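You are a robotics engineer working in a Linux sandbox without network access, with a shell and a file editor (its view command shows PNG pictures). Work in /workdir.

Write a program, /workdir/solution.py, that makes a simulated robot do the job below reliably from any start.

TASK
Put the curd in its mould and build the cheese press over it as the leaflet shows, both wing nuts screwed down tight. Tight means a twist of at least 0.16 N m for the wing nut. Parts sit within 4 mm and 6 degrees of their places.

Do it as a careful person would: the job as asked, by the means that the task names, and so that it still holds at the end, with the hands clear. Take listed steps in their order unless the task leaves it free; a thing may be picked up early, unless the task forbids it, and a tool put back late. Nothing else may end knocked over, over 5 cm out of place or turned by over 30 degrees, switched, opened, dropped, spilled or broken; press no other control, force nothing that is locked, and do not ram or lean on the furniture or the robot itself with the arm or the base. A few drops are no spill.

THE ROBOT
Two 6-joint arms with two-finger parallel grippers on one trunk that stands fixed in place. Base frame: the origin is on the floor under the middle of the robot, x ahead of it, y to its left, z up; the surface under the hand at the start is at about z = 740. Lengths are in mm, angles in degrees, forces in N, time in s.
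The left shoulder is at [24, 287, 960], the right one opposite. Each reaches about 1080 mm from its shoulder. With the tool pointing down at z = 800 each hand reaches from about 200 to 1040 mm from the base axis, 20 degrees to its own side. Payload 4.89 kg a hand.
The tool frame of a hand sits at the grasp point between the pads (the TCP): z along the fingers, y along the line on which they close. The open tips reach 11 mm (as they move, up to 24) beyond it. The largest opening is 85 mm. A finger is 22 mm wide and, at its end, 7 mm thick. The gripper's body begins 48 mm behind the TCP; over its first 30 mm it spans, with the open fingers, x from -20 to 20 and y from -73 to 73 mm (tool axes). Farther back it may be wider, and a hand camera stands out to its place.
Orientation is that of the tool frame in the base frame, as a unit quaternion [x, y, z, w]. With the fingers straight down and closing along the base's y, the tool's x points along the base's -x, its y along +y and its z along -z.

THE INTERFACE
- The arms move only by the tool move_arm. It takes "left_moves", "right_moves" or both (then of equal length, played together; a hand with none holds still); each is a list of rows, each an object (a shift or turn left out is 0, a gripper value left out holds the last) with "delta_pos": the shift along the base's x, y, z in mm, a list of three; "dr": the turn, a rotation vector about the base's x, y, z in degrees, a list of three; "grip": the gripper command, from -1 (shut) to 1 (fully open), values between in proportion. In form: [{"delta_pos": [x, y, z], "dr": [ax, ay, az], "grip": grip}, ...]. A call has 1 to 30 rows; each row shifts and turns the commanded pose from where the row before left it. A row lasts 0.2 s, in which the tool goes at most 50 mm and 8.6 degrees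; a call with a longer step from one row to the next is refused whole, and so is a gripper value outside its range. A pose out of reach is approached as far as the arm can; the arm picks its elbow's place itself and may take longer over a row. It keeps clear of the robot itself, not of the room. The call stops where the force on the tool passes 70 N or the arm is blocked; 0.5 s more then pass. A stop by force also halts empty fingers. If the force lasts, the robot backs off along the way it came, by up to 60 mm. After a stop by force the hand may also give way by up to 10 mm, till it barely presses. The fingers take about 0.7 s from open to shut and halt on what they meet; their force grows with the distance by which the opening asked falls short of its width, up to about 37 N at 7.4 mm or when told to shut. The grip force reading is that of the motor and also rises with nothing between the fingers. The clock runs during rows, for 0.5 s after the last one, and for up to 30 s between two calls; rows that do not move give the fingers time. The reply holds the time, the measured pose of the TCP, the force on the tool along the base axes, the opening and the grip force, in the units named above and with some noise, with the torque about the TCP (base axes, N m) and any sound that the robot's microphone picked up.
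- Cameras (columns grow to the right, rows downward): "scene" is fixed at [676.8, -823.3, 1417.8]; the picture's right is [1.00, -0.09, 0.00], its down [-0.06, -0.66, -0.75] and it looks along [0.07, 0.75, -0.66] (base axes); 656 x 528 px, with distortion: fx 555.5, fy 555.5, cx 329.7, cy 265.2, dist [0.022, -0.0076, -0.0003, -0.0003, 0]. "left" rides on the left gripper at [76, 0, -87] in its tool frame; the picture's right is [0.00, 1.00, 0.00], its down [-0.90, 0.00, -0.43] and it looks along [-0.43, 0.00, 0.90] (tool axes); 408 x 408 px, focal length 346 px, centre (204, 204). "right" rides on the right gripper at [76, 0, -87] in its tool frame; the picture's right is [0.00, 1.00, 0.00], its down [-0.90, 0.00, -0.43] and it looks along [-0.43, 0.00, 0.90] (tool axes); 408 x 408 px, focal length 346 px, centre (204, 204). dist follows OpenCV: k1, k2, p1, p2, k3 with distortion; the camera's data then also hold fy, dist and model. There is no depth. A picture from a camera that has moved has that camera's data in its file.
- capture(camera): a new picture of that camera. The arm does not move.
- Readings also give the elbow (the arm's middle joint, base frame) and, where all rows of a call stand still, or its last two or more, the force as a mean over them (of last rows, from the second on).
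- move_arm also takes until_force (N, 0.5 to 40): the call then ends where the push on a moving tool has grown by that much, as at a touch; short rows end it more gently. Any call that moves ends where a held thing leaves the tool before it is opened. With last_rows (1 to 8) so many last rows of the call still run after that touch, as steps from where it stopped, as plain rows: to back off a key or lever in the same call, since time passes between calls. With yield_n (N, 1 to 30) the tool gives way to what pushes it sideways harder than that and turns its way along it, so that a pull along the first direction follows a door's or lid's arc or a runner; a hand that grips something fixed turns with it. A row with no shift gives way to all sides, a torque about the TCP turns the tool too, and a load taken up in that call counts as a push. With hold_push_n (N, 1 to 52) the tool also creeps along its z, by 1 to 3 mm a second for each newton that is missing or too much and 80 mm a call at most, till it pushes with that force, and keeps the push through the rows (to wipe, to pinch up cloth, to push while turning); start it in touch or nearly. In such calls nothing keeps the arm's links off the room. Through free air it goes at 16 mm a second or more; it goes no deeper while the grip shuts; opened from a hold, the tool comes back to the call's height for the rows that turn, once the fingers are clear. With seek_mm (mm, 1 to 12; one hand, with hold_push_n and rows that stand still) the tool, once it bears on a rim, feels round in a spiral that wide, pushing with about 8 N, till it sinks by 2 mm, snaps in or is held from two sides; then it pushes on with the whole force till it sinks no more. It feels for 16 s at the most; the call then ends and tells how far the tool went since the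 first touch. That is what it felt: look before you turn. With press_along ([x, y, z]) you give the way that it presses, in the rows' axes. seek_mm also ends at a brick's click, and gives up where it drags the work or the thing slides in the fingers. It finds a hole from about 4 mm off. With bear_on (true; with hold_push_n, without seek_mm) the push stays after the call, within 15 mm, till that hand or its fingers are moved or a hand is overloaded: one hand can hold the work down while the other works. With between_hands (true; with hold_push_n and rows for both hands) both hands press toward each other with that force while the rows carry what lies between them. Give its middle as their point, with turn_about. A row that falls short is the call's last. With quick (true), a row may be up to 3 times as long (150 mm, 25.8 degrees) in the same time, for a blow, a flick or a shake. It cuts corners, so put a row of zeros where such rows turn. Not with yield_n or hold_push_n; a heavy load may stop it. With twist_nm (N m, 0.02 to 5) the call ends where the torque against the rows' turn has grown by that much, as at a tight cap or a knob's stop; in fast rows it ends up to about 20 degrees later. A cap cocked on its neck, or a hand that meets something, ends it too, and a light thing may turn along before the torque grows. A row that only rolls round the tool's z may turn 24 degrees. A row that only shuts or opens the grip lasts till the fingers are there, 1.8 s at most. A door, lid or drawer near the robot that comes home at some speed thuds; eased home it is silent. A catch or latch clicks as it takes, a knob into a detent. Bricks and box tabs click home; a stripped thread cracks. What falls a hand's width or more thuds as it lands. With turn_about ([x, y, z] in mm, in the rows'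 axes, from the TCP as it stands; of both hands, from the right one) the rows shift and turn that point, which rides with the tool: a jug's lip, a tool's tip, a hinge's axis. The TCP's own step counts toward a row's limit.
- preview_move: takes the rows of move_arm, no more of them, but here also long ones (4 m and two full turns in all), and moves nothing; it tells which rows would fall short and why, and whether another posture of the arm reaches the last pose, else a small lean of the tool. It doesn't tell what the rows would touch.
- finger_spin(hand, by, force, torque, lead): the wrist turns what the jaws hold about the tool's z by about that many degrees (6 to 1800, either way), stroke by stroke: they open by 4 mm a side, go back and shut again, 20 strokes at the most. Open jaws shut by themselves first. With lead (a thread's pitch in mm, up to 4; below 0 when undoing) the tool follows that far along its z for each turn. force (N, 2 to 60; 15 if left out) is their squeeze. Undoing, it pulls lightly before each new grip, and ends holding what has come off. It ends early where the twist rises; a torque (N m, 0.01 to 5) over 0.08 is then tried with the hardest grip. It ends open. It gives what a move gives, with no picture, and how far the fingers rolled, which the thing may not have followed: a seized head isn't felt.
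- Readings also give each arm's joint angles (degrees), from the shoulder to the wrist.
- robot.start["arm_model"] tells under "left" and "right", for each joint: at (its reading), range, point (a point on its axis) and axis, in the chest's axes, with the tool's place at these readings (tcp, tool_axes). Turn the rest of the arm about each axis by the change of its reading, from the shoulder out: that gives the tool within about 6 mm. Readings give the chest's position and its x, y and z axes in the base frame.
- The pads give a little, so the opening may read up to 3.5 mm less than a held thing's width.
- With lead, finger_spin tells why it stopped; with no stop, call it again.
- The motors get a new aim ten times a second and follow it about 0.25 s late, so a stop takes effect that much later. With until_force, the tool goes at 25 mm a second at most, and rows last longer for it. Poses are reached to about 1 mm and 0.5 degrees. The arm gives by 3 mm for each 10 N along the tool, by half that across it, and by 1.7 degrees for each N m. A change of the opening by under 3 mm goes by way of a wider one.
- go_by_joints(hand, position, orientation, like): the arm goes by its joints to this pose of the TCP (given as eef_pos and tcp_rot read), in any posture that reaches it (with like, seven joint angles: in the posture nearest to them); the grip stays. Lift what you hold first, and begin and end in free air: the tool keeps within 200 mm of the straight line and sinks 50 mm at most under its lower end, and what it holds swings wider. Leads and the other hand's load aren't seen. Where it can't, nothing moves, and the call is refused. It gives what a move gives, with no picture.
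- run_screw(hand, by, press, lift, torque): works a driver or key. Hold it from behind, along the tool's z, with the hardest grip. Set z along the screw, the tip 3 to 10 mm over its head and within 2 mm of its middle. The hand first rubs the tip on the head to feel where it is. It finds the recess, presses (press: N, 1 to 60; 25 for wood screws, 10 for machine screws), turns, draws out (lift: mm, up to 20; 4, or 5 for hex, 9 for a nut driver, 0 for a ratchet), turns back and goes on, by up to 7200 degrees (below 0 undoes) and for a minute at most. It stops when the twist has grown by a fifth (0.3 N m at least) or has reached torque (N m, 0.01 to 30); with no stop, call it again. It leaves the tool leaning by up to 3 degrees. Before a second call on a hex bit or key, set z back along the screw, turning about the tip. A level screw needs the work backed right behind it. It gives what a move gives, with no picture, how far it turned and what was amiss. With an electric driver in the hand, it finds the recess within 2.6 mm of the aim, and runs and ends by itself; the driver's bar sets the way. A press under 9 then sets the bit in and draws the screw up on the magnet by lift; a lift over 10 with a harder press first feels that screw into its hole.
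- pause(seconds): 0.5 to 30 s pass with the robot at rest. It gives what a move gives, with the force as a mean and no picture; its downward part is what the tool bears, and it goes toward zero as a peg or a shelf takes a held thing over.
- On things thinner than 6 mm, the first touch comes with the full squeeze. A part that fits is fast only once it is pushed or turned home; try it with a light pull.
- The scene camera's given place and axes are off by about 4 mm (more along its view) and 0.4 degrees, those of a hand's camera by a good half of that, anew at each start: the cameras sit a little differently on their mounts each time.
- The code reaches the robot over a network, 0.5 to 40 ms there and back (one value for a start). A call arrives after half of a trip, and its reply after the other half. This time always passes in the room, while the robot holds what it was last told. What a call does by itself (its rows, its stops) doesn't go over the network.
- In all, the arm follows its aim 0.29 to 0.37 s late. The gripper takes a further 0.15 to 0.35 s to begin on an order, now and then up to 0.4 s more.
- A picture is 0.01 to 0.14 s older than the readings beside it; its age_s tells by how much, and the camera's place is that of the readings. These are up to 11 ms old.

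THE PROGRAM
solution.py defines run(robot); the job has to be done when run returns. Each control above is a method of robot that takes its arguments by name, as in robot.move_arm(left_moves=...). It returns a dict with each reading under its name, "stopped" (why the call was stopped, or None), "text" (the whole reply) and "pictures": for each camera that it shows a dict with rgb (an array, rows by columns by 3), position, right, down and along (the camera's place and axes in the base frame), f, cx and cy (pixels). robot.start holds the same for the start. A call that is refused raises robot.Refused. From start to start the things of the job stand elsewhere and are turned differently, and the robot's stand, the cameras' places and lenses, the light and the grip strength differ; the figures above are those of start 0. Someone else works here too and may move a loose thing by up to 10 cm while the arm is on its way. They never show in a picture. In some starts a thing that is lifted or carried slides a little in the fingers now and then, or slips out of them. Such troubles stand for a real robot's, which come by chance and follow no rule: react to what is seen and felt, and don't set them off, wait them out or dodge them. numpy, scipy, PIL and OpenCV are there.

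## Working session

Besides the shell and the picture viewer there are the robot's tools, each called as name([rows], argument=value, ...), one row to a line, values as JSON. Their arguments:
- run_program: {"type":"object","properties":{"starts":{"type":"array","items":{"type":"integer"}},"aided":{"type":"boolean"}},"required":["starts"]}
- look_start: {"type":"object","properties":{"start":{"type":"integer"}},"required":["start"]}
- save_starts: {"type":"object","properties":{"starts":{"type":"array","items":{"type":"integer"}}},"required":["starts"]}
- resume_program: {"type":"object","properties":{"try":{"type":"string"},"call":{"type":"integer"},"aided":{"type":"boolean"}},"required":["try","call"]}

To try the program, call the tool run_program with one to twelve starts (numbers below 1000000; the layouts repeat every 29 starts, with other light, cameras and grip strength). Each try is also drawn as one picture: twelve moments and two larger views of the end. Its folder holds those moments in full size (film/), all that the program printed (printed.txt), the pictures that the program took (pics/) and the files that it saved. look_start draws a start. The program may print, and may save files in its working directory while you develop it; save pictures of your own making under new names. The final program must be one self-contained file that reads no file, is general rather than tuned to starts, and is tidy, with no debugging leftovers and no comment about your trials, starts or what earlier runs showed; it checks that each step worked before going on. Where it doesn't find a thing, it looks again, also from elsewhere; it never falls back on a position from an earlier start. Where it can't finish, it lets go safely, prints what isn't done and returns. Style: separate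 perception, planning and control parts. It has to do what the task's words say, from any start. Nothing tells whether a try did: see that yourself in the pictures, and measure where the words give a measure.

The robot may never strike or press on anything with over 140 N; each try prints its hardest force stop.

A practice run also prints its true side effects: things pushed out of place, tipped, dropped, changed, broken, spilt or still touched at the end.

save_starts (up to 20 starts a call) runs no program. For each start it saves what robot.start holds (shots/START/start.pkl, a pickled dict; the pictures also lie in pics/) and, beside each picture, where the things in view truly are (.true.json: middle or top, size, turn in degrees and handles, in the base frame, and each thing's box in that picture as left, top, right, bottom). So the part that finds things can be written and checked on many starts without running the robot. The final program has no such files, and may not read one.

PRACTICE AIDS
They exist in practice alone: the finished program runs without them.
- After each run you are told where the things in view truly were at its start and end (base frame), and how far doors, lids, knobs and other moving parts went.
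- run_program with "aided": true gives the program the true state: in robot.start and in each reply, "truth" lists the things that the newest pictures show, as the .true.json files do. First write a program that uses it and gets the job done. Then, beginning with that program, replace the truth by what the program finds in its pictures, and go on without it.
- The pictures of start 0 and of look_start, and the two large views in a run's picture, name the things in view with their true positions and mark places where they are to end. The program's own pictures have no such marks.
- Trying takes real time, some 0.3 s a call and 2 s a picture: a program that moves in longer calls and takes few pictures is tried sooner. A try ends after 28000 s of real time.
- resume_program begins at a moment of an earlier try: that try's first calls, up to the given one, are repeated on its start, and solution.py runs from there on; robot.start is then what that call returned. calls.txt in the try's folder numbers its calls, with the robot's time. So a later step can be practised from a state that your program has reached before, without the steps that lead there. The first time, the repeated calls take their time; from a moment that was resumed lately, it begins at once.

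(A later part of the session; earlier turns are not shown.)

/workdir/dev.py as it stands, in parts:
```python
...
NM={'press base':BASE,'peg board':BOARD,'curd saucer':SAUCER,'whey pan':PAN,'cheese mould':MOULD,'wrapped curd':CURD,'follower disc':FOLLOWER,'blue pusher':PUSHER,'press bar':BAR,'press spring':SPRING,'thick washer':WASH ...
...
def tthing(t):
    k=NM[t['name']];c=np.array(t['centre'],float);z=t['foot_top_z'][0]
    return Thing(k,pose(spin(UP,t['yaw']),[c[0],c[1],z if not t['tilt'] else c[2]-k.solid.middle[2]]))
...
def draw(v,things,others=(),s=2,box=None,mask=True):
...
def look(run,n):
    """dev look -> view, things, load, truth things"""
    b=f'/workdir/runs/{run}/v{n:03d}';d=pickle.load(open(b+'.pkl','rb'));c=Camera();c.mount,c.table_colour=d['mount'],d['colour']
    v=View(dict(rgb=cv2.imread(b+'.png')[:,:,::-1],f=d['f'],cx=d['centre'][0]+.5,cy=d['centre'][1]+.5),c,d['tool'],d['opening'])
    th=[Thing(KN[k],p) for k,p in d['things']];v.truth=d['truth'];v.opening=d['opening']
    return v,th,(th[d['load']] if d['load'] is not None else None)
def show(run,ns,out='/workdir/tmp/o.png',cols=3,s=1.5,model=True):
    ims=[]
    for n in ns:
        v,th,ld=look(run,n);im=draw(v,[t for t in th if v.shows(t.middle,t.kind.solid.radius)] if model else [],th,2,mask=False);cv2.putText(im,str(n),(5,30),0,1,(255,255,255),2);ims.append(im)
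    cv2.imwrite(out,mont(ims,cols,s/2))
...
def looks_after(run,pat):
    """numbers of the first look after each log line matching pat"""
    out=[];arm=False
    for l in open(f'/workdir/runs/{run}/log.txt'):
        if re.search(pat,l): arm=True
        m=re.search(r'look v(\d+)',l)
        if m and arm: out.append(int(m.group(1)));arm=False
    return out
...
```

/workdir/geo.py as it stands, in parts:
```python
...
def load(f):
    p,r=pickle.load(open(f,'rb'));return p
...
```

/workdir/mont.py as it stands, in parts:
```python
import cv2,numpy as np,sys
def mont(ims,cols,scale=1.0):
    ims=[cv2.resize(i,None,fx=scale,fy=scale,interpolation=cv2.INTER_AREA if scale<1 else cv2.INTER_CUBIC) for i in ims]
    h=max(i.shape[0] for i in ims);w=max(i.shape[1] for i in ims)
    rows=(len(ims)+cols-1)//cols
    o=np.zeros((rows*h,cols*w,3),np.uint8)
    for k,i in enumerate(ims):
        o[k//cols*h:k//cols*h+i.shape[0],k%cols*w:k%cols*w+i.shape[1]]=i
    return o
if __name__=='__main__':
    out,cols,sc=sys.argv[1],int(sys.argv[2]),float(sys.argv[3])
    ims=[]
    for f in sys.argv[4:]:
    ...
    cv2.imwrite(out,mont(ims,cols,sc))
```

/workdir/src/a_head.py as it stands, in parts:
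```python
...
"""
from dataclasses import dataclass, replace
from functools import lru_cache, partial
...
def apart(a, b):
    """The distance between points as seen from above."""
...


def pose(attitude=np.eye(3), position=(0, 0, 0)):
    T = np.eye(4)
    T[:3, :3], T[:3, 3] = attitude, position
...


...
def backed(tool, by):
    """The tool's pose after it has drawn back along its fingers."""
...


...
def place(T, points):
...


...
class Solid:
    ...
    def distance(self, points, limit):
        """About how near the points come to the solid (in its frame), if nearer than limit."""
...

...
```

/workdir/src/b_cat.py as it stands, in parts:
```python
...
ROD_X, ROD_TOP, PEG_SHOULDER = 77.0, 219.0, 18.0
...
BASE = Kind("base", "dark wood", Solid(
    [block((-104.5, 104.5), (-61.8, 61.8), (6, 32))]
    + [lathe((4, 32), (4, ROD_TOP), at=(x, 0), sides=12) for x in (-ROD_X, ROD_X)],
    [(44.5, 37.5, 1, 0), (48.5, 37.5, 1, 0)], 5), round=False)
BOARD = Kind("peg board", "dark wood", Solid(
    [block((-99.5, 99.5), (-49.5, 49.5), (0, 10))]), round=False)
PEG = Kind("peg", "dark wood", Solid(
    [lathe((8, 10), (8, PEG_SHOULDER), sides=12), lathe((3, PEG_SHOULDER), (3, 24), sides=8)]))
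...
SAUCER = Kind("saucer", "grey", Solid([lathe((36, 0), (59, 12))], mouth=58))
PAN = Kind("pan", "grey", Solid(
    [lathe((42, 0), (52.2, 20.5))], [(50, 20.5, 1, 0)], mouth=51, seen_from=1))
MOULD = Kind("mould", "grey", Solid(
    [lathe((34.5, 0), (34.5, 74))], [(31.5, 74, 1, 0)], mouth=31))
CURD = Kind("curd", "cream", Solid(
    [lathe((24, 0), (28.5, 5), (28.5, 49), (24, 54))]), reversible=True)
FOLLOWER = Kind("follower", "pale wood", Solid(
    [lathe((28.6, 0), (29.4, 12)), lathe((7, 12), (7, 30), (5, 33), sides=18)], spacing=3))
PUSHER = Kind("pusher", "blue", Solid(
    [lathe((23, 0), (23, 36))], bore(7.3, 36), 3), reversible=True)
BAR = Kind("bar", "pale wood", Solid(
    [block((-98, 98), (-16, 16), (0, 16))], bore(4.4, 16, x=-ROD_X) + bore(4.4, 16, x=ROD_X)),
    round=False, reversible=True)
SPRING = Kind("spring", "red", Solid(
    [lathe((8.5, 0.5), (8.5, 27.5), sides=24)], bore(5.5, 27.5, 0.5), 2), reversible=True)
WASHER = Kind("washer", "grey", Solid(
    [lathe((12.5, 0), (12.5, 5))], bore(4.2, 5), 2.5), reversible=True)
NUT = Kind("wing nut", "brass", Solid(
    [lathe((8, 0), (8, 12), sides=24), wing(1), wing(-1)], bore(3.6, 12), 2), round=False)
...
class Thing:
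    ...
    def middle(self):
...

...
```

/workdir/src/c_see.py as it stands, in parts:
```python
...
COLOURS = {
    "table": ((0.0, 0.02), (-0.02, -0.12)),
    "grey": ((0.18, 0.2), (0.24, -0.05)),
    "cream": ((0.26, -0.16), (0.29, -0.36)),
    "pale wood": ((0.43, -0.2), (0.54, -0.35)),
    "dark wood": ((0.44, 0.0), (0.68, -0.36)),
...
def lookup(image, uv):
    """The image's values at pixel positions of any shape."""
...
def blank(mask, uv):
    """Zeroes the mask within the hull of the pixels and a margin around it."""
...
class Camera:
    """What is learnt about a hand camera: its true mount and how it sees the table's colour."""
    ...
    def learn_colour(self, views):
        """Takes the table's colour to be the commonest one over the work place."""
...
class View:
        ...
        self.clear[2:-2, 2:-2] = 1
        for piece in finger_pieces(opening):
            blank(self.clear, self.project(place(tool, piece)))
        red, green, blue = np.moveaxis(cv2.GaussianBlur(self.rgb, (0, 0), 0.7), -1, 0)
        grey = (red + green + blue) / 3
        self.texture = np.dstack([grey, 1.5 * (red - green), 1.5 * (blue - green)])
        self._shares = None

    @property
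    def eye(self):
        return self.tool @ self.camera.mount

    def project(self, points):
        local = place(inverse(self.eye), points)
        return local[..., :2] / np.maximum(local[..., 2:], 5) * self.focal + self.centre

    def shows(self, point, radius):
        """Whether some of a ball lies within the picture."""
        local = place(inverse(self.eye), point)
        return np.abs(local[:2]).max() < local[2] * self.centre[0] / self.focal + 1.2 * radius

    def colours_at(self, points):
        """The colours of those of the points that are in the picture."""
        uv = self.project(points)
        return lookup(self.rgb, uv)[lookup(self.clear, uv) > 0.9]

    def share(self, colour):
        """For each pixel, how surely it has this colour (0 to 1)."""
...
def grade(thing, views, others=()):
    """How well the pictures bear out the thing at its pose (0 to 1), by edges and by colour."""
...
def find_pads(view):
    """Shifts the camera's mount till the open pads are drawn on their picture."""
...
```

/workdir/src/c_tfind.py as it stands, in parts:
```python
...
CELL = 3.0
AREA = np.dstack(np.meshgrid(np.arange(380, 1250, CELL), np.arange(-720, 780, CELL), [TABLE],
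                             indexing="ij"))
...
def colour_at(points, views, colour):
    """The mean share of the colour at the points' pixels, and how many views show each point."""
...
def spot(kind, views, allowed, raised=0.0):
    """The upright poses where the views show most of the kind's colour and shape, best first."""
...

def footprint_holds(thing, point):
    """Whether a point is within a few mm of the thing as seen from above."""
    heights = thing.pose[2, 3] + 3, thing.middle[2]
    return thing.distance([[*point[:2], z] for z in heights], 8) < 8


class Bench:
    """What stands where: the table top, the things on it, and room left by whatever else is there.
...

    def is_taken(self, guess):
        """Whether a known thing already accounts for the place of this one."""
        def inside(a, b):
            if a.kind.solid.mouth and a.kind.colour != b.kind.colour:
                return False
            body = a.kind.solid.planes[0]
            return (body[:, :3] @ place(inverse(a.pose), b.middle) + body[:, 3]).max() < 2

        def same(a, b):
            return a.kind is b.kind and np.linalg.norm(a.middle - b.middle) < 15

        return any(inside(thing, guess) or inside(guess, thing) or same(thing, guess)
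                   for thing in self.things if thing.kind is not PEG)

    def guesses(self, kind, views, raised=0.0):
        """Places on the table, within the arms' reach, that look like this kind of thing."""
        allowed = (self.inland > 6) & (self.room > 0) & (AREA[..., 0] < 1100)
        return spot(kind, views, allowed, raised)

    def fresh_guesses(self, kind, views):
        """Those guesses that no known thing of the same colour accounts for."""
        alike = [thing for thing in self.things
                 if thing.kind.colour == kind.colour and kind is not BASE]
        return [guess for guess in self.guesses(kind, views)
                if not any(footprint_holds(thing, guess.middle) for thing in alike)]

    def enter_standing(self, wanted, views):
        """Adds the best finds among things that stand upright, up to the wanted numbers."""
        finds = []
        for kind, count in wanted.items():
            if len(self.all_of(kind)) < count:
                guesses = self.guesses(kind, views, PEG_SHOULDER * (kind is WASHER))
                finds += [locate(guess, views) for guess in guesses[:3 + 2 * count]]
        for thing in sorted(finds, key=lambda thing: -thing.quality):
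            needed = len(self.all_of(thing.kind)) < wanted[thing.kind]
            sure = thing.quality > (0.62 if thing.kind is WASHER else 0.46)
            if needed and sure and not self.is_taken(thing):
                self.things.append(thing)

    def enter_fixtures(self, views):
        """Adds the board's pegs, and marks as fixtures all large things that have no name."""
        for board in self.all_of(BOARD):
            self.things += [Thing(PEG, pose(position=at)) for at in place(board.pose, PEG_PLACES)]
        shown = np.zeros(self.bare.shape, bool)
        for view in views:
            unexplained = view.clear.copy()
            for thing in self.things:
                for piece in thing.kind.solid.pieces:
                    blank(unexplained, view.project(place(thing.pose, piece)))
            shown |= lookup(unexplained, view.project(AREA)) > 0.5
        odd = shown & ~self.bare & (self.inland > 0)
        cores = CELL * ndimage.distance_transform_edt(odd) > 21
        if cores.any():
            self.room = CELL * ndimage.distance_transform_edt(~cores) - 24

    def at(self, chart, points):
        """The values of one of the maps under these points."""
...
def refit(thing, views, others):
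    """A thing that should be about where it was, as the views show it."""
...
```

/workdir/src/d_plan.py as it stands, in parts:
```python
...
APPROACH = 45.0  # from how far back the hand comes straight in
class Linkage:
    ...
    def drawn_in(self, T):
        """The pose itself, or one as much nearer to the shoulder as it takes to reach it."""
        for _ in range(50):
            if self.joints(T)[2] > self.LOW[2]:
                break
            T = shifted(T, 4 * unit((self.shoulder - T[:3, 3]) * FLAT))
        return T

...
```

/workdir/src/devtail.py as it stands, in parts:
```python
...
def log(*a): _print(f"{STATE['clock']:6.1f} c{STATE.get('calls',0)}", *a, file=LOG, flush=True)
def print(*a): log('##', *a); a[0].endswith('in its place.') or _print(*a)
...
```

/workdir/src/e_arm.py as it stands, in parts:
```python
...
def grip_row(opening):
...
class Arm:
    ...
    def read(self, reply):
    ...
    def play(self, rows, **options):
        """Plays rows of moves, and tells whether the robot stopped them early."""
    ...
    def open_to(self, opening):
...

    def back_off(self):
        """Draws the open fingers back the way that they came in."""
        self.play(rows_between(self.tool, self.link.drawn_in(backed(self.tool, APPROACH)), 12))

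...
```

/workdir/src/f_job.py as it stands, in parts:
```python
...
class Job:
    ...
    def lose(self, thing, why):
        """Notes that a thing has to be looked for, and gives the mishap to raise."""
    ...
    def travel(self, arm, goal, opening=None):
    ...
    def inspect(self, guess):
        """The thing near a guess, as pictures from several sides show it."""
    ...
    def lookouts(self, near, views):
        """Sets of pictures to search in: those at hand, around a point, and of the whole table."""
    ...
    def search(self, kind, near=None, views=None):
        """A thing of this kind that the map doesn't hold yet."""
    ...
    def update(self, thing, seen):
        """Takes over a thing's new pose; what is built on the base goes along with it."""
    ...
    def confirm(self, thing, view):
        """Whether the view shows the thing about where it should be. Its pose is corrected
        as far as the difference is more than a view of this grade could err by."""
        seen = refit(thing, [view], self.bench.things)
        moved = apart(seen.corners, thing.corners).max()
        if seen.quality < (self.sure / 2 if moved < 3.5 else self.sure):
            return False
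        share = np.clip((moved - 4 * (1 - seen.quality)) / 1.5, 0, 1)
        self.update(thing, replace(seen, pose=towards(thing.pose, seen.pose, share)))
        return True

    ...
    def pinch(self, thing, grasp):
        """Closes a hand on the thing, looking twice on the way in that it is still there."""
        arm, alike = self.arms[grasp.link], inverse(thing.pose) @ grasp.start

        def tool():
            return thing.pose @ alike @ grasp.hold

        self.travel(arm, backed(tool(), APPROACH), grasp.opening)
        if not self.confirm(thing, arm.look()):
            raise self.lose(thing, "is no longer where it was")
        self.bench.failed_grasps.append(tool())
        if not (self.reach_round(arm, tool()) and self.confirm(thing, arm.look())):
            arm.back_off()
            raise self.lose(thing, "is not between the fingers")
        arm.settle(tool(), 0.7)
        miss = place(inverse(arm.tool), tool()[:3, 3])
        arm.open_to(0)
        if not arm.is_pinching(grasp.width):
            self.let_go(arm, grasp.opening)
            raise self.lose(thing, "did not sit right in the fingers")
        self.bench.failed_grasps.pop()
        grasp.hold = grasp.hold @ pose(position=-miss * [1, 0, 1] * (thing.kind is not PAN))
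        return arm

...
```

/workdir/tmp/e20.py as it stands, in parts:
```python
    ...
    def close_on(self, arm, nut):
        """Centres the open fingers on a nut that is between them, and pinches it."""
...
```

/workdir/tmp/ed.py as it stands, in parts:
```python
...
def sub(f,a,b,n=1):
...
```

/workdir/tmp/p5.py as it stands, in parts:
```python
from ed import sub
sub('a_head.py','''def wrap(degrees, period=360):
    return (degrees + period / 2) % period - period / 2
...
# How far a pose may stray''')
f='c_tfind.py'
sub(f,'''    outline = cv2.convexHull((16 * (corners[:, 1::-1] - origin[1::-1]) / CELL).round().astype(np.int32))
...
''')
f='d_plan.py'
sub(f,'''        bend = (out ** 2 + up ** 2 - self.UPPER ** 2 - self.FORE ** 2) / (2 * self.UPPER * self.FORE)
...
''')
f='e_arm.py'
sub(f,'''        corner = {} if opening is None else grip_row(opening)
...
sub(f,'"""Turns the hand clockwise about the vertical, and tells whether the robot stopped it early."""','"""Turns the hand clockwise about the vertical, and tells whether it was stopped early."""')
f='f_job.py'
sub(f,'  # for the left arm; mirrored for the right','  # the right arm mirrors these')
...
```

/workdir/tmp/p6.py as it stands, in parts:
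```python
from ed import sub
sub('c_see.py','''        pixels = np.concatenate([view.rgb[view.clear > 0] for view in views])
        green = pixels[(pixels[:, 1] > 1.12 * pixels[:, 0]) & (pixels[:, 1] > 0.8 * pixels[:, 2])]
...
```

```bash
cd /workdir; ls runs/021_start100/film | head -14; grep -n "^23[3-7]" runs/021_start100/calls.txt | cut -c1-200;  sed -n '/mould has slipped/,+22p' runs/021_start100/log.txt | cut -c1-200 | head -12; cat > tmp/e5.py <<'EOF'
import glob,re,pickle,numpy as np
np.set_printoptions(precision=0,suppress=True,linewidth=200)
for f in sorted(glob.glob('/workdir/runs/0[12]*_start*/log.txt')):
    L=open(f).read().split('\n')
    for i,l in enumerate(L):
        m=re.search(r'## The (.*) has (slipped|shifted)',l)
        if m:
            mv=[x for x in L[max(0,i-8):i] if re.search(r' [lr] n\d+',x)][-1]
            pk=[x for x in L[:i] if 'd[ 0.  0. 15.]' in x or 'd[-0.  0. 15.]' in x or re.search(r'n4 d\[ ?-?0\. +-?0\. +15',x)][-1]
            rec=[x for x in L[i:] if 'recognise' in x][:1]
            g=lambda x:re.search(r'-> (\[[^\]]*\])',x).group(1)
            print(f.split('/')[-2],m.group(1),m.group(2),'pick',g(pk),'stop',g(mv),re.search(r'n\d+',mv).group(0),(re.search(r'row \d+',mv) or [''])[0],'|',rec and re.sub(r'.*s ([a-z ]+) q',r'q',rec[0]).split('yaw')[0])
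EOF
python3 tmp/e5.py
```

```text
00_0s.png
01_40s.png
02_66s.png
03_101s.png
04_152s.png
05_197s.png
06_282s.png
07_363s.png
08_510s.png
09_712s.png
10_790s.png
11_898s.png
233:233 444.3 s move_arm
234:234 447.0 s move_arm
235:235 448.6 s pause
236:236 449.6 s pause
237:237 451.5 s move_arm
 448.6 c235 ## The mould has slipped from the fingers.
 451.5 c237    l n1 d[0. 0. 0.] a0.0  -> [724.7 260.1 997.9] F[ 0.3 -0.9  0.4] M[-0.03, -0.01, 0.02] w85.4 g0.1  
 453.0 c238    l n4 d[-0.1  0.  45. ] a0.0  -> [ 725.3  260.2 1042. ] F[-0.1  0.1  0.5] M[0.0, -0.01, -0.02] w85.4 g0.1  
 453.0 c238 > search mould 
 456.3 c239    l n13 d[-20.1  67.  -12. ] a66.9  -> [ 705.3  326.5 1031.8] F[ 0.4  0.1 -0.1] M[-0.01, -0.05, 0.01] w85.4 g0.1  
 457.4 c241   look v056 [ 705.4  326.4 1031.8] F[-0.5  0.4 -0.8] M[-0.01, 0.01, -0.02]
 460.5 c242    l n12 d[-48.5 -50.   -1.8] a60.1  -> [ 654.7  278.1 1030.4] F[ 0.5 -0.1 -0.6] M[0.02, -0.02, 0.02] w85.4 g0.1  
 461.6 c244   look v057 [ 654.7  278.1 1030.4] F[0.3 0.2 0.1] M[0.02, 0.0, 0.01]
 464.7 c245    l n12 d[ 22.1 -68.8  -0.4] a59.9  -> [ 679.3  207.3 1027.8] F[-0.8 -0.3 -0.1] M[0.0, -0.01, 0.0] w85.4 g0.0  
 465.8 c247   look v058 [ 679.3  207.3 1027.8] F[-0.4  0.6  0. ] M[-0.01, -0.01, -0.01]
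 465.8 c247 > inspect mould
 472.2 c248    l n26 d[ 210.7 -149.5 -162.3] a146.7  -> [892.2  57.3 865.2] F[-0.4 -0.2 -0.1] M[0.01, 0.0, -0.02] w85.4 g0.0  
016_start25 mould slipped pick [610.3  13.6 813.9] stop [609.5  10.9 837.5] n14  | q0.67 [572.   16.1 777. ] z740.0 tilt0.0 
017_start54 washer slipped pick [ 599.  -220.   796.8] stop [ 652.1 -166.3  840.7] n20 row 7 | q0.86 [ 618.4 -194.6  753.4] z750.9 tilt0.2 
017_start9 pan slipped pick [630.6 434.6 783.7] stop [630.6 434.6 783.7] n4 row 4 | q0.84 [650.4 402.2 768.9] z779.1 tilt179.1 
017_start9 pan slipped pick [633.2 443.3 786.2] stop [633.2 443.3 786.2] n4 row 4 | q0.89 [647.6 406.2 769.6] z779.9 tilt179.0 
017_start9 pan slipped pick [628.  442.7 783.5] stop [628.  442.7 783.5] n4 row 4 | q0.90 [645.2 410.6 769.3] z779.6 tilt179.6 
017_start9 pan slipped pick [602.  439.8 783.9] stop [602.  439.8 783.9] n4 row 4 | q0.87 [637.3 422.5 769.9] z780.2 tilt179.1 
017_start9 pan slipped pick [611.4 457.4 783.7] stop [611.4 457.4 783.7] n4 row 4 | q0.84 [635.6 426.5 769.8] z780.0 tilt178.8 
018_start1 pan slipped pick [629.9 335.1 785.6] stop [629.1 334.4 816. ] n20 row 3 | q0.75 [657.7 283.2 750.2] z740.0 tilt0.0 
018_start16 washer slipped pick [ 743.7 -213.7  796.7] stop [658.6 -59.7 792.9] n10  | q0.00 [653.6 -56.5 742.5] z740.0 tilt0.0 
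018_start23 bar slipped pick [ 919.1 -232.   781.5] stop [ 838.6 -124.7  911.5] n19 row 11 | q0.82 [ 900.2 -197.3  748. ] z740.0 tilt0.0 
018_start23 bar slipped pick [ 896.8 -205.   779.6] stop [ 861.4 -156.2  856.2] n17 row 8 | q0.81 [ 900.2 -198.   748. ] z740.0 tilt0.0 
019_start15 wing nut shifted pick [ 858.7 -532.4  780.6] stop [ 774.7   -3.8 1016.3] n4  | q0.77 [641.4  50.3 749.2] z738.2 tilt0.6 
019_start17 bar slipped pick [654.6 116.6 781.4] stop [668.3 117.6 906.4] n16 row 7 | q0.73 [645.5 128.3 748. ] z740.0 tilt0.0 
019_start2 washer slipped pick [ 706.  -177.2  796.6] stop [743.1 -54.  997.9] n17 row 14 | q0.86 [ 680.1 -122.6  753.3] z750.8 tilt0.5 
019_start5 washer slipped pick [ 649.  -271.   796.1] stop [ 675.1 -233.2  894. ] n18 row 8 | q0.17 [704.1  -1.5 749.4] z747.5 tilt42.1 
020_start12 bar slipped pick [ 929.5 -321.8  781.3] stop [ 929.6 -323.3  805.2] n26 row 3 | q0.87 [ 932.  -314.7  748. ] z740.0 tilt0.0 
020_start26 bar slipped pick [864.3  39.1 780.6] stop [835.5 -92.1 820.4] n16 row 12 | q0.88 [845.9 -15.2 749. ] z741.0 tilt0.5 
020_start28 spring slipped pick [ 865.7 -292.2  787.7] stop [658.1 -13.3 816.5] n16 row 16 | q0.00 [992.  -40.3 754. ] z740.0 tilt0.0 
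021_start100 mould slipped pick [706.8 297.8 812.7] stop [725.5 259.7 997.5] n22 row 10 | q0.31 [826.1  83.2 786.1] z751.8 tilt22.1 
021_start105 washer slipped pick [658.7  21.4 780.1] stop [ 822.5   91.7 1008.4] n16 row 16 | q0.47 [1035.9   49.2  770.6] z769.1 tilt53.8 
021_start92 bar slipped pick [ 857.4 -374.3  779.4] stop [ 814.9 -301.2  830. ] n23 row 8 | q0.71 [ 859.4 -384.   748. ] z740.0 tilt0.0 
021_start93 spring shifted pick [ 646.  -241.7  787.8] stop [ 671.5  -73.6 1016.7] n16  | q0.83 [ 832.9 -152.9  754. ] z740.0 tilt0.0 
```

```bash
cd /workdir; sed -n '/washer has slipped/,$p' runs/021_start105/log.txt | grep -E "##|recognise|refit|> (pinch|lay_out|search|sweep|set_down)|w[0-9]\.[0-9] |STOP|w[12][0-9]\.[0-9] g[1-4]" | cut -c1-175 | head -48
```

```text
 845.5 c480 ## The washer has slipped from the fingers.
 849.4 c483 > search washer 
 883.5 c503   recognise 1.3s washer q0.47 [1035.9   49.2  770.6] z769.1 tilt53.8 yaw-54.0 | err[174.9 -83.8  28.6] foot740.0 tilt0 yaw12.0
 895.7 c512   recognise 1.1s washer q0.50 [1067.  -171.4  752.7] z752.6 tilt89.2 yaw-171.1 | err[ 270.  -108.4 -193.3] foot944.0 tilt0 yaw-122.0
 908.6 c521   recognise 1.2s washer q0.57 [1053.9 -143.7  751.9] z750.6 tilt56.5 yaw-11.9 | err[ 256.9  -80.7 -194.1] foot944.0 tilt0 yaw-122.0
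 908.6 c521 > lay_out washer
 908.6 c521 ## The washer lies where no hand can take it.
 908.6 c521 > search washer 
 945.7 c540   recognise 1.2s washer q0.47 [823.3  87.9 768.7] z768.2 tilt77.9 yaw-21.8 | err[-37.7 -45.1  26.7] foot740.0 tilt0 yaw12.0
 964.4 c548   recognise 0.8s washer q0.68 [1050.9   15.5  749. ] z747.4 tilt49.7 yaw89.6 | err[ 189.9 -117.5    7. ] foot740.0 tilt0 yaw12.0
 964.4 c548 > lay_out washer
 964.4 c548 ## The washer lies where no hand can take it.
 964.4 c548 > search washer 
1011.1 c570   recognise 1.3s washer q0.63 [1053.8 -151.5  752.3] z750.9 tilt57.8 yaw-101.2 | err[ 256.8  -88.5 -193.7] foot944.0 tilt0 yaw-122.0
1011.1 c570 > lay_out washer
1011.1 c570 > pinch washer w25/44 lean42
1019.7 c573   refit 0.1s washer q0.29 [1053.9 -151.7  752.5] z751.2 tilt58.4 yaw-101.1 | err[ 256.9  -88.7 -193.5] foot944.0 tilt0 yaw-122.0
1023.7 c576   refit 0.1s washer q0.39 [1053.8 -151.7  752.3] z751.0 tilt58.4 yaw-100.8 | err[ 256.8  -88.7 -193.7] foot944.0 tilt0 yaw-122.0
1026.3 c578    r n1 d[0. 0. 0.] a0.0  -> [1036.7 -154.4  767.2] F[-0.3  0.5 -0.1] M[-0.02, -0.03, 0.02] w0.2 g25.8  
1029.2 c580 ## The washer did not sit right in the fingers.
1029.2 c580 > search washer 
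1066.0 c599   recognise 1.4s washer q0.64 [861.3 133.3 742.5] z740.0 tilt0.0 yaw-71.5 | err[0.3 0.3 0.5] foot740.0 tilt0 yaw12.0
1066.0 c599 > lay_out washer
1066.0 c599 > pinch washer w25/44 lean30
1078.4 c602   refit 0.1s washer q0.17 [861.2 133.  742.5] z740.0 tilt0.0 yaw-71.5 | err[ 0.2 -0.   0.5] foot740.0 tilt0 yaw12.0
1078.4 c602 ## The washer is no longer where it was.
1078.4 c602 > search washer 
1114.0 c621   recognise 1.4s washer q0.07 [ 832.3 -108.2  753.5] z751.5 tilt39.9 yaw12.2 | err[  35.3  -45.2 -192.5] foot944.0 tilt0 yaw-122.0
1128.2 c630   recognise 1.3s washer q0.63 [1054.6 -161.9  752.2] z750.8 tilt57.2 yaw-33.9 | err[ 257.6  -98.9 -193.8] foot944.0 tilt0 yaw-122.0
1128.2 c630 > lay_out washer
1128.2 c630 > pinch washer w25/44 lean44
1137.1 c633   refit 0.1s washer q0.31 [1054.9 -162.4  752.9] z751.6 tilt56.7 yaw-33.6 | err[ 257.9  -99.4 -193.1] foot944.0 tilt0 yaw-122.0
1141.0 c636   refit 0.1s washer q0.32 [1054.5 -162.   752.3] z750.9 tilt57.3 yaw-34.1 | err[ 257.5  -99.  -193.7] foot944.0 tilt0 yaw-122.0
1144.9 c639    r n1 d[0. 0. 0.] a0.0  -> [1037.9 -166.2  767.4] F[0.1 1.2 0.5] M[0.01, 0.0, 0.02] w0.0 g24.2  
1147.8 c641 ## The washer did not sit right in the fingers.
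1147.8 c641 > search washer 
1182.9 c660   recognise 1.4s washer q0.43 [852.3 142.3 750.8] z749.0 tilt44.8 yaw3.2 | err[-8.7  9.3  8.8] foot740.0 tilt0 yaw12.0
1182.9 c660 > lay_out washer
1182.9 c660 ## The washer lies where no hand can take it.
1182.9 c660 > search washer 
1223.8 c679   recognise 1.3s washer q0.04 [ 834.6 -116.4  755.5] z754.1 tilt57.5 yaw-116.9 | err[  37.6  -53.4 -190.5] foot944.0 tilt0 yaw-122.0
1238.0 c688   recognise 1.2s washer q0.53 [1056.3 -157.5  749.4] z747.4 tilt39.2 yaw-93.2 | err[ 259.3  -94.5 -196.6] foot944.0 tilt0 yaw-122.0
1238.0 c688 > lay_out washer
1238.0 c688 ## The washer lies where no hand can take it.
1238.0 c688 ## The job has to stop: a step has failed too often.
1247.4 c690 ## Not done: fitting a washer, fitting a wing nut, fitting a wing nut, tightening a wing nut, tightening a wing nut.
```

```bash
cd /workdir; sed -n '/mould has slipped/,$p' runs/021_start100/log.txt | grep -E "##|recognise|refit|> (pinch|lay_out|search|sweep|set_down)|STOP" | cut -c1-175 | tail -n 32 | head -24; grep -B1 -m1 "held up" runs/021_start100/log.txt | cut -c1-400;  echo; grep -B12 -A6 -E "STOP.*(70|overload|passed)" runs/021_start106/log.txt | cut -c1-260 | head -40
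```

```text
 500.4 c265   recognise 2.5s mould q0.12 [1024.7   80.1  790.9] z812.3 tilt125.5 yaw67.3 | err[1000.7 -463.9  753.9] foot0.0 tilt0 yaw142.0
 530.9 c276   recognise 2.5s mould q0.20 [815.3  61.6 777. ] z740.0 tilt0.0 yaw56.2 | err[ 791.3 -482.4  740. ] foot0.0 tilt0 yaw142.0
 530.9 c276 > sweep 
 594.4 c311   recognise 2.6s mould q0.40 [1103.   -88.9  782.2] z792.8 tilt106.6 yaw147.7 | err[1079.  -632.9  745.2] foot0.0 tilt0 yaw142.0
 619.3 c322   recognise 2.6s mould q0.51 [1130.    86.   790.7] z819.7 tilt141.7 yaw61.3 | err[1106.  -458.   753.7] foot0.0 tilt0 yaw142.0
 647.3 c334   recognise 2.6s mould q0.41 [1096.2  -85.9  781.4] z771.7 tilt74.8 yaw-47.1 | err[1072.2 -629.9  744.4] foot0.0 tilt0 yaw142.0
 647.3 c334 > sweep 
 712.9 c370   recognise 2.7s mould q0.44 [1098.9  -81.7  787.3] z803.9 tilt116.5 yaw-119.3 | err[1074.9 -625.7  750.3] foot0.0 tilt0 yaw142.0
 727.1 c379   recognise 2.8s mould q0.38 [1089.7  -80.5  789.8] z814.3 tilt131.6 yaw-124.9 | err[1065.7 -624.5  752.8] foot0.0 tilt0 yaw142.0
 754.2 c390   recognise 2.3s mould q0.21 [994.3 805.  788.6] z803.0 tilt112.8 yaw149.6 | err[970.3 261.  751.6] foot0.0 tilt0 yaw142.0
 754.2 c390 > sweep 
 820.6 c427   recognise 2.3s mould q0.45 [1130.5   78.3  782.2] z772.5 tilt74.7 yaw-32.8 | err[1106.5 -465.7  745.2] foot0.0 tilt0 yaw142.0
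 833.4 c436   recognise 2.4s mould q0.45 [1096.4  -43.9  787. ] z801.9 tilt113.7 yaw130.3 | err[1072.4 -587.9  750. ] foot0.0 tilt0 yaw142.0
 864.6 c447   recognise 2.6s mould q0.08 [ 792.7 -124.3  780.3] z786.3 tilt99.3 yaw4.3 | err[ 768.7 -668.3  743.3] foot0.0 tilt0 yaw142.0
 864.6 c447 > lay_out mould
 864.6 c447 ## The mould lies where no hand can take it.
 864.6 c447 > search mould 
 882.5 c450 ## The left arm was held up on its way.
 882.5 c450 > search mould 
 884.3 c451 ## The left arm was held up on its way.
 884.3 c451 > search mould 
 886.1 c452 ## The left arm was held up on its way.
 886.1 c452 > search mould 
 887.8 c453 ## The left arm was held up on its way.
 882.5 c450    l n24 d[ 467.8 -277.8  -41. ] a77.3  -> [ 901.9  208.4 1028.8] F[0.7 0.8 0.7] M[-0.02, -0.03, 0.01] w85.4 g0.0  
 882.5 c450 ## The left arm was held up on its way.

 773.7 c433 ## The washer is in its place.
 773.7 c433 > fill wing nut
 773.7 c433 > lay_out wing nut
 773.7 c433 > pinch wing nut w23/42 lean0
 780.1 c434    r n20 d[-156.9 -264.3 -203. ] a9.0  -> [ 564.1 -216.   811.3] F[-0.1  0.5  0.1] M[-0.01, -0.01, -0.01] w41.8 g0.0  
 781.1 c436   look v083 [ 564.  -215.9  811.1] F[ 0.6 -0.7 -0.3] M[0.01, -0.01, -0.02]
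 781.1 c436   refit 0.0s wing nut q0.67 [ 562.6 -217.   748. ] z753.1 tilt117.4 yaw19.8 | err[-0.4  0.   1. ] foot735.0 tilt119 yaw20.0
 782.1 c437    r n1 d[-1.5  0.6 -0.1] a0.3  -> [ 562.6 -215.4  811. ] F[-1.  -0.1 -0.7] M[0.01, 0.0, -0.03] w41.8 g0.1  
 785.0 c438    r n11 d[ -0.7   0.3 -43.1] a0.4 {'until_force': 5} -> [ 560.4 -214.1  768.3] F[-0.9  0.  -0.3] M[-0.01, -0.02, 0.02] w41.8 g0.1  
 786.0 c440   look v084 [ 560.4 -214.1  768.5] F[ 0.2 -0.2  0.8] M[-0.02, -0.01, 0.01]
 786.0 c440   refit 0.0s wing nut q0.75 [ 562.5 -216.8  747.9] z752.9 tilt117.5 yaw19.7 | err[-0.5  0.2  0.9] foot735.0 tilt119 yaw20.0
 787.0 c441    r n1 d[ 1.  -0.7 -1.8] a0.3  -> [ 562.2 -215.5  766.2] F[-0.1  0.5  0.1] M[-0.02, 0.0, 0.01] w41.8 g0.0  
 788.5 c442    r n1 d[0. 0. 0.] a0.0  -> [ 563.4 -214.5  772.2] F[0.4 1.2 5.7] M[0.03, 0.02, -0.02] w12.9 g27.6 STOP stopped in row 1 (right hand): the force on the tool passed its limit at 70 N (the readings are from after the stop); the commanded pose is now
 790.2 c443    r n1 d[0. 0. 0.] a0.0  -> [ 563.1 -214.6  772.3] F[ 1.   0.1 -0.6] M[0.01, -0.02, 0.02] w41.9 g0.1  
 791.7 c444    r n4 d[-0.1  0.1 45. ] a0.0  -> [ 561.4 -215.7  816.1] F[ 0.   0.6 -1. ] M[-0.01, -0.03, 0.03] w41.9 g0.0  
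 791.7 c444 ## The wing nut did not sit right in the fingers.
 791.7 c444 > search wing nut 
 795.3 c445    r n12 d[-54.2  41.7 213.9] a52.8  -> [ 508.7 -172.4 1029.8] F[ 0.4 -0.6  0.5] M[0.01, 0.0, 0.01] w85.2 g0.1  
 796.4 c447   look v085 [ 508.7 -172.4 1029.7] F[-0.1  0.1  0.4] M[-0.02, -0.01, 0.01]
```

```bash
cd /workdir; grep -E " c4(4[89]|5[0-2]) +l " runs/021_start100/log.txt | cut -c1-330; grep -E " c(602|59[0-9]|48[0-9]) +look" runs/021_start105/log.txt | cut -c1-70; cat > tmp/e6.py <<'EOF'
exec(open('dev.py').read())
run='021_start105'
bare,inland,room,th=pickle.load(open(f'runs/{run}/bench.pkl','rb'))
m=np.dstack([bare*120,(room<=0)*200,(inland>0)*80]).astype(np.uint8)
for p in [(1035.9,49.2),(1067,-171),(1053,-143),(1050.9,15.5),(861,133)]:
    c=((np.array(p)-AREA[0,0,:2])/CELL).round().astype(int);print(p,room[tuple(c)]);cv2.circle(m,(int(c[1]),int(c[0])),3,(255,255,255),1)
ns=[int(re.search(r'look v(\d+)',l).group(1)) for l in open(f'runs/{run}/log.txt') if re.search(r' c(602|599|596|48[6-9]|49[0-3]|573) +look',l)]
print(ns)
ims=[cv2.resize(m[::-1,::-1],(408,237))];ims[0]=np.pad(ims[0],((0,171),(0,0),(0,0)))
for n in ns[-7:]:
    v=look(run,n)[0];im=(255*(v.rgb[:,:,::-1]/255)**(1/1.3)).astype(np.uint8).copy();uv=v.project(np.array([861,133,742.]));cv2.circle(im,tuple(int(x) for x in uv),45,(0,0,255),1);cv2.putText(im,str(n),(5,30),0,1,(255,255,255),2);ims.append(im)
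cv2.imwrite('tmp/o.png',mont(ims,4,0.9))
EOF
python3 tmp/e6.py
```

```text
 882.5 c450    l n24 d[ 467.8 -277.8  -41. ] a77.3  -> [ 901.9  208.4 1028.8] F[0.7 0.8 0.7] M[-0.02, -0.03, 0.01] w85.4 g0.0  
 884.3 c451    l n5 d[18.8 -5.2  1.2] a0.4  -> [ 901.3  207.5 1028.7] F[-0.6  0.3 -0.6] M[-0.07, 0.0, -0.02] w85.4 g0.2  
 886.1 c452    l n5 d[19.4 -4.3  1.3] a0.3  -> [ 901.4  209.5 1030.4] F[-0.7 -0.3  0.9] M[-0.04, 0.02, 0.01] w85.4 g0.0  
 854.2 c486   look v093 [ 815.4  162.3 1029.8] F[-0.4  0.  -0.6] M[0.0
 858.3 c489   look v094 [ 758.   118.4 1029.8] F[0.3 0.  0. ] M[0.04, 
1057.0 c593   look v124 [857.7 147.5 928.5] F[ 0.2  0.2 -0.7] M[0.01, 
1061.5 c596   look v125 [809.  183.1 831. ] F[-0.1 -0.7 -0.2] M[0.03, 
1066.0 c599   look v126 [764.7 131.  929.3] F[ 0.6 -0.1  0.2] M[0.01, 
1078.4 c602   look v127 [865.9 157.9 804.8] F[ 0.1  0.3 -0.1] M[-0.01,
(1035.9, 49.2) 9.136083051561783
(1067, -171) -2.366692347216066
(1053, -143) 3.0
(1050.9, 15.5) -2.7867965644035735
(861, 133) 183.0
[93, 94, 95, 119, 125, 126, 127]
```

View /workdir/tmp/o.png

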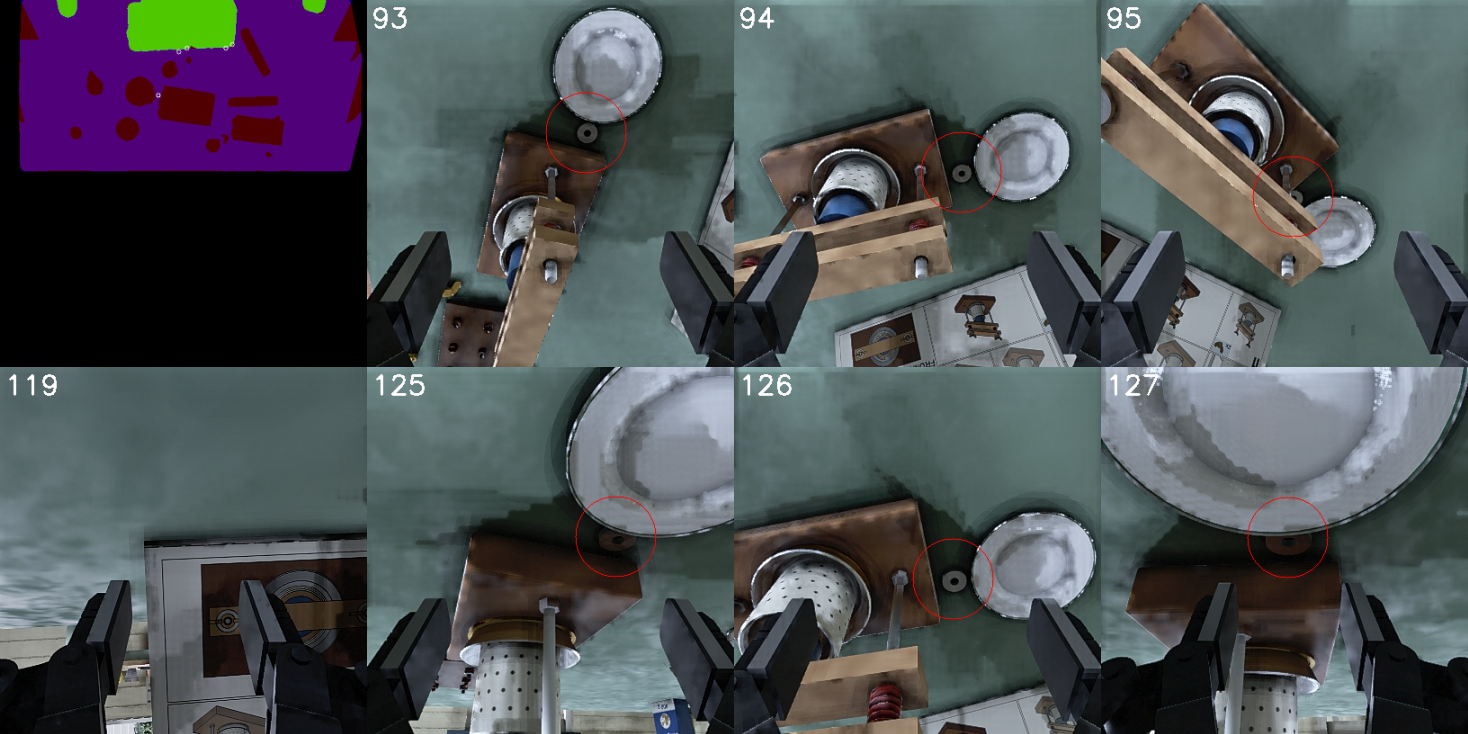

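```bash
cd /workdir; export OMP_NUM_THREADS=1; cat > tmp/e7.py <<'EOF'
exec(open('dev.py').read())
run='021_start105'
b=Bench.__new__(Bench);b.bare,b.inland,b.room,_=pickle.load(open(f'runs/{run}/bench.pkl','rb'));b.wall=900
L=[look(run,n) for n in (93,94,95)];vs=[l[0] for l in L];b.things=L[0][1]
print([(t.kind.name,t.middle) for t in b.things if t.kind in(SAUCER,WASHER)])
for g in b.fresh_guesses(WASHER,vs)[:8]: print(g.middle,round(g.quality,2),b.at(b.room,g.middle))
print([ (round(g.quality,2),g.middle) for g in b.guesses(WASHER,vs) if apart(g.middle,(861,133))<20])
for v in vs[:2]: print({c:round(float(lookup(v.share(c),v.project(np.array([[861+8,133,745.]])))[0]),2) for c in COLOURS})
v,th,_=look(run,127);w=[t for t in th if t.kind is WASHER and t.middle[2]<800][0]
s=refit(w,[v],th);print(s.quality,s.middle);WASHER.colour='dark wood';print(grade(s,[v],[t for t in th if t is not w]));WASHER.colour='grey'
cv2.imwrite('tmp/o.png',draw(v,[w]+[t for t in th if t.kind is SAUCER],th,3,box=(w.middle,200)))
import os
for d in sorted(glob.glob('runs/02[01]_start*')):
    s=int(d.split('start')[1]);
    if s!=100: continue
    for n in (56,):
        pass
sh=np.array([60,420,960.])
for s in (0,):
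    st=pickle.load(open(f'shots/{s}/start.pkl','rb'));print(np.add(st['chest position'],st['arm_model']['left']['point'][0]))
print(os.listdir('shots'))
EOF
python3 tmp/e7.py; grep -E "^45[01] " runs/021_start100/calls.txt; ls runs/021_start100 | grep -v "^v"
```

```text
[('saucer', array([870.51, 210.12, 746.  ])), ('washer', array([797.38, -63.  , 946.5 ]))]
[995.   18.  742.5] 0.52 54.0
[1097.  -183.   742.5] 0.49 2.8328157299974777
[1067.  -174.   742.5] 0.38 0.1867732448956474
[842.  -90.  742.5] 0.31 210.0
[1094.   258.   742.5] 0.3 0.1867732448956474
[1061.    -3.   742.5] 0.28 0.1867732448956474
[965.  201.  742.5] 0.26 75.04544411531506
[1052.   -93.   742.5] 0.23 0.1867732448956474
[(np.float32(0.23), array([860. , 129. , 742.5]))]
{'table': 0.01, 'grey': 0.73, 'cream': 0.13, 'pale wood': 0.01, 'dark wood': 0.12, 'brass': 0.0, 'red': 0.0, 'blue': 0.0}
{'table': 0.02, 'grey': 0.73, 'cream': 0.17, 'pale wood': 0.01, 'dark wood': 0.07, 'brass': 0.0, 'red': 0.0, 'blue': 0.0}
0.16964276794234498 [861.18 132.99 742.5 ]
0.6616880032572735
[ 60.1 419.7 960. ]
['3', '39', '23', '33', '8', '5', '17', '35', '26', '27', '21', '9', '2', '11', '25', '13', '6', '14', '19', '29', '30', '24', '36', '7', '0', '31', '22', '20', '10', '18', '15', '32', '37', '12', '16', '4', '38', '1', '28', '34']
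450 882.5 s move_arm
451 884.3 s move_arm
bench.pkl
calls.txt
film
film.png
log.txt
pics
printed.txt
solution.py
```

View /workdir/tmp/o.png

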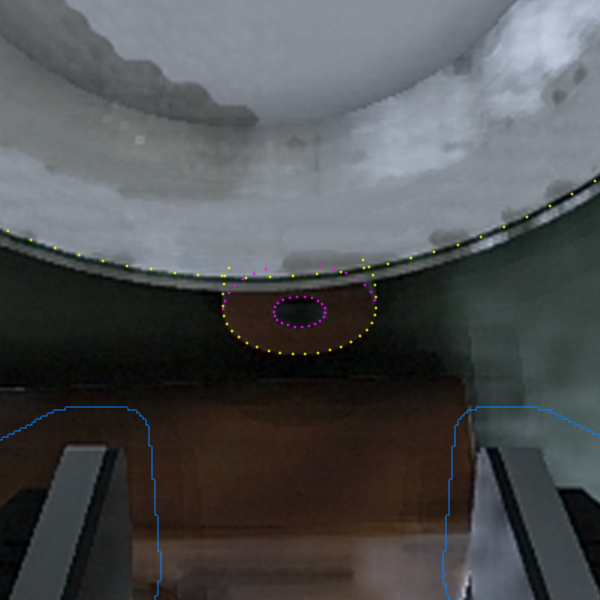

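```bash
cd /workdir/tmp; cat > p7.py <<'EOF'
from ed import sub
sub('a_head.py','from dataclasses import','from copy import copy\nfrom dataclasses import')
sub('c_see.py','''    def colours_at(self, points):''','''    def without(self, things):
        """The same view with the places of these things left out."""
        rest = copy(self)
        rest.clear = self.clear.copy()
        for thing in things:
            if self.shows(thing.middle, thing.kind.solid.radius):
                for piece in thing.kind.solid.pieces:
                    blank(rest.clear, self.project(place(thing.pose, piece)))
        return rest

    def colours_at(self, points):''')
f='c_tfind.py'
sub(f,'''        shown = np.zeros(self.bare.shape, bool)
        for view in views:
            unexplained = view.clear.copy()
            for thing in self.things:
                for piece in thing.kind.solid.pieces:
                    blank(unexplained, view.project(place(thing.pose, piece)))
            shown |= lookup(unexplained, view.project(AREA)) > 0.5
        odd = shown & ~self.bare & (self.inland > 0)
''','''        _, count = colour_at(AREA, [view.without(self.things) for view in views], "table")
        odd = (count > 0.5) & ~self.bare & (self.inland > 0)
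''')
sub(f,'''def footprint_holds(thing, point):
    """Whether a point is within a few mm of the thing as seen from above."""
    heights = thing.pose[2, 3] + 3, thing.middle[2]
    return thing.distance([[*point[:2], z] for z in heights], 8) < 8


''','')
sub(f,'''        return [guess for guess in self.guesses(kind, views)
                if not any(footprint_holds(thing, guess.middle) for thing in alike)]
''','''        return self.guesses(kind, [view.without(alike) for view in views])
''')
sub(f,'''    def is_taken(self, guess):
        """Whether a known thing already accounts for the place of this one."""
''','''    @property
    def usable(self):
        """The map of the table top that is within the arms' reach and clear of the fixtures."""
        return (self.inland > 6) & (self.room > 12) & (AREA[..., 0] < 1100)

    def admits(self, guess):
        """Whether a thing can be at this place, and no known one accounts for it already."""
''')
sub(f,'''        return any(inside(thing, guess) or inside(guess, thing) or same(thing, guess)
                   for thing in self.things if thing.kind is not PEG)
''','''        taken = any(inside(thing, guess) or inside(guess, thing) or same(thing, guess)
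                    for thing in self.things if thing.kind is not PEG)
        return self.at(self.usable, guess.middle) and not taken
''')
sub(f,'''    def guesses(self, kind, views, raised=0.0):
        """Places on the table, within the arms' reach, that look like this kind of thing."""
        allowed = (self.inland > 6) & (self.room > 0) & (AREA[..., 0] < 1100)
        return spot(kind, views, allowed, raised)

''','')
sub(f,'''        """Those guesses that no known thing of the same colour accounts for."""''','''        """Places that look like this kind of thing, leaving out known things of its colour."""''')
sub(f,'self.guesses(kind, [view.without(alike) for view in views])','spot(kind, [view.without(alike) for view in views], self.usable)')
sub(f,'self.guesses(kind, views, PEG_SHOULDER * (kind is WASHER))','spot(kind, views, self.usable, PEG_SHOULDER * (kind is WASHER))')
sub(f,'if needed and sure and not self.is_taken(thing):','if needed and sure and self.admits(thing):')
sub('d_plan.py','for _ in range(50):\n            if self.joints','for _ in range(100):\n            if self.joints')
f='f_job.py'
sub(f,'''        finds = []
        for pictures in self.lookouts(near, views):
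            for guess in self.bench.fresh_guesses(kind, pictures)[:3]:
                thing = self.inspect(guess)
                if not self.bench.is_taken(thing):
                    finds.append(thing)
                    if thing.quality > self.sure + 0.08:
                        return thing
''','''        finds, false_leads = [], []
        for pictures in self.lookouts(near, views):
            guesses = [guess for guess in self.bench.fresh_guesses(kind, pictures)
                       if all(apart(guess.middle, lead.middle) > 15 for lead in false_leads)]
            for guess in guesses[:3]:
                thing = self.inspect(guess)
                if thing.quality < 0.25 or not self.bench.admits(thing):
                    false_leads.append(guess)
                elif thing.quality > self.sure + 0.08:
                    return thing
                else:
                    finds.append(thing)
''')
sub(f,'''        if seen.quality < (self.sure / 2 if moved < 3.5 else self.sure):
''','''        if seen.quality < (0.25 - 0.05 * self.setbacks if moved < 3.5 else self.sure):
''')
sub(f,'''        self.travel(arm, backed(tool(), APPROACH), grasp.opening)
        if not self.confirm(thing, arm.look()):
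            raise self.lose(thing, "is no longer where it was")
        self.bench.failed_grasps.append(tool())
''','''        self.bench.failed_grasps.append(tool())
        self.travel(arm, backed(tool(), APPROACH), grasp.opening)
        if not self.confirm(thing, arm.look()):
            raise self.lose(thing, "is no longer where it was")
''')
sub(f,'        arm.open_to(0)\n','        arm.close_on(grasp.width)\n')
sub('e_arm.py','''    def back_off(self):''','''    def close_on(self, width):
        """Shuts the fingers by small steps, so that they don't strike what they meet."""
        steps = np.arange(self.opening - 4, max(width - 8, 3), -4)
        self.play([grip_row(opening) for opening in [*steps, 0]])

    def back_off(self):''')
EOF
python3 p7.py; cd ..; export OMP_NUM_THREADS=1; cat > tmp/e8.py <<'EOF'
exec(open('dev.py').read())
run='021_start105'
b=Bench.__new__(Bench);b.bare,b.inland,b.room,_=pickle.load(open(f'runs/{run}/bench.pkl','rb'));b.wall=900
L=[look(run,n) for n in (93,94,95)];vs=[l[0] for l in L];b.things=L[0][1]
for g in b.fresh_guesses(WASHER,vs)[:5]: print(g.middle,round(g.quality,2),b.at(b.room,g.middle))
EOF
python3 tmp/e8.py
cat > tmp/sv.py <<'EOF'
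"""offline survey check on the first 8 looks of runs"""
exec(open('dev.py').read())
for run in sys.argv[1:]:
    L=[look(run,n)[0] for n in range(1,9)];t0=time.time()
    for part in (L[:4],L[4:]):
        c=Camera()
        for v in part: v.camera=c
        c.learn_colour(part);find_pads(part[0])
    truth={}
    for v in L:
        for u in v.truth:
            if u['name'] in NM: truth[(u['name'],tuple(u['centre']))]=u
    wanted={k:1 for k in (BASE,BOARD,SAUCER,PAN,MOULD,CURD,FOLLOWER,PUSHER)};wanted.update({BAR:2,WASHER:2})
    b=Bench(L);b.enter_standing(wanted,L);b.enter_fixtures(L);out=[];left=list(truth.values())
    for t in b.things:
        if t.kind is PEG: continue
        c=[u for u in left if NM[u['name']] is t.kind and apart(u['centre'],t.middle)<6]
        if c: left.remove(c[0]);t.quality<0.56 and out.append(f'{t.kind.name}:{t.quality:.2f}')
        else: out.append(f'FALSE {t.kind.name} {t.middle} {t.quality:.2f}')
    for u in left:
        k=NM[u['name']];g=b.fresh_guesses(k,L);r=[i for i,x in enumerate(g) if apart(x.middle,u['centre'])<25]
        if k not in (SPRING,NUT) or not r or r[0]>0: out.append(f"{k.name}#{r[0] if r else 'NONE'}") if not(r and r[0]==1 and k in(SPRING,NUT) and any(NM[w['name']] is k and apart(g[0].middle,w['centre'])<25 for w in left if w is not u)) else 0
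        b.things.append(tthing(u))
    print(run,f'{time.time()-t0:.0f}s room min {min(b.at(b.room,np.array(u["centre"])) for u in truth.values()):.0f}',' '.join(out),flush=True)
EOF
(python3 tmp/sv.py $(ls runs | grep -E "^02[01]_") > tmp/m1.txt 2>&1 &); python3 tmp/sv.py $(ls runs | grep -E "^01[89]_" | head -18) > tmp/m2.txt 2>&1; sleep 5; cat tmp/m1.txt tmp/m2.txt | cut -c1-150
```

```text
[995.   18.  742.5] 0.52 54.0
[860.  132.  742.5] 0.38 183.0
[881.   15.  742.5] 0.34 168.0234360696631
[965.  201.  742.5] 0.26 75.04544411531506
[827.   84.  742.5] 0.24 219.16660954991332
020_start12 8s room min 72 
020_start26 8s room min 81 
020_start27 8s room min 69 
020_start28 8s room min 116 
021_start100 8s room min 106 
021_start102 8s room min 76 
021_start103 8s room min 136 
021_start104 7s room min 157 wing nut#2
021_start105 8s room min 52 
021_start106 7s room min 184 
021_start111 7s room min 106 
021_start87 8s room min 133 
021_start91 7s room min 90 wing nut#1
021_start92 7s room min 84 
021_start93 8s room min 77 
021_start97 8s room min 84 
018_start0 8s room min 133 
018_start1 7s room min 87 
018_start10 8s room min 78 
018_start11 7s room min 157 
018_start13 7s room min 107 
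018_start16 8s room min 131 
018_start18 8s room min 54 
018_start19 7s room min 184 
018_start21 7s room min 99 
018_start23 7s room min 133 
018_start6 8s room min 82 
018_start7 8s room min 73 
019_start12 7s room min 72 
019_start14 8s room min 167 
019_start15 8s room min 77 
019_start17 8s room min 155 
019_start2 8s room min 67 
019_start20 7s room min 97 
```

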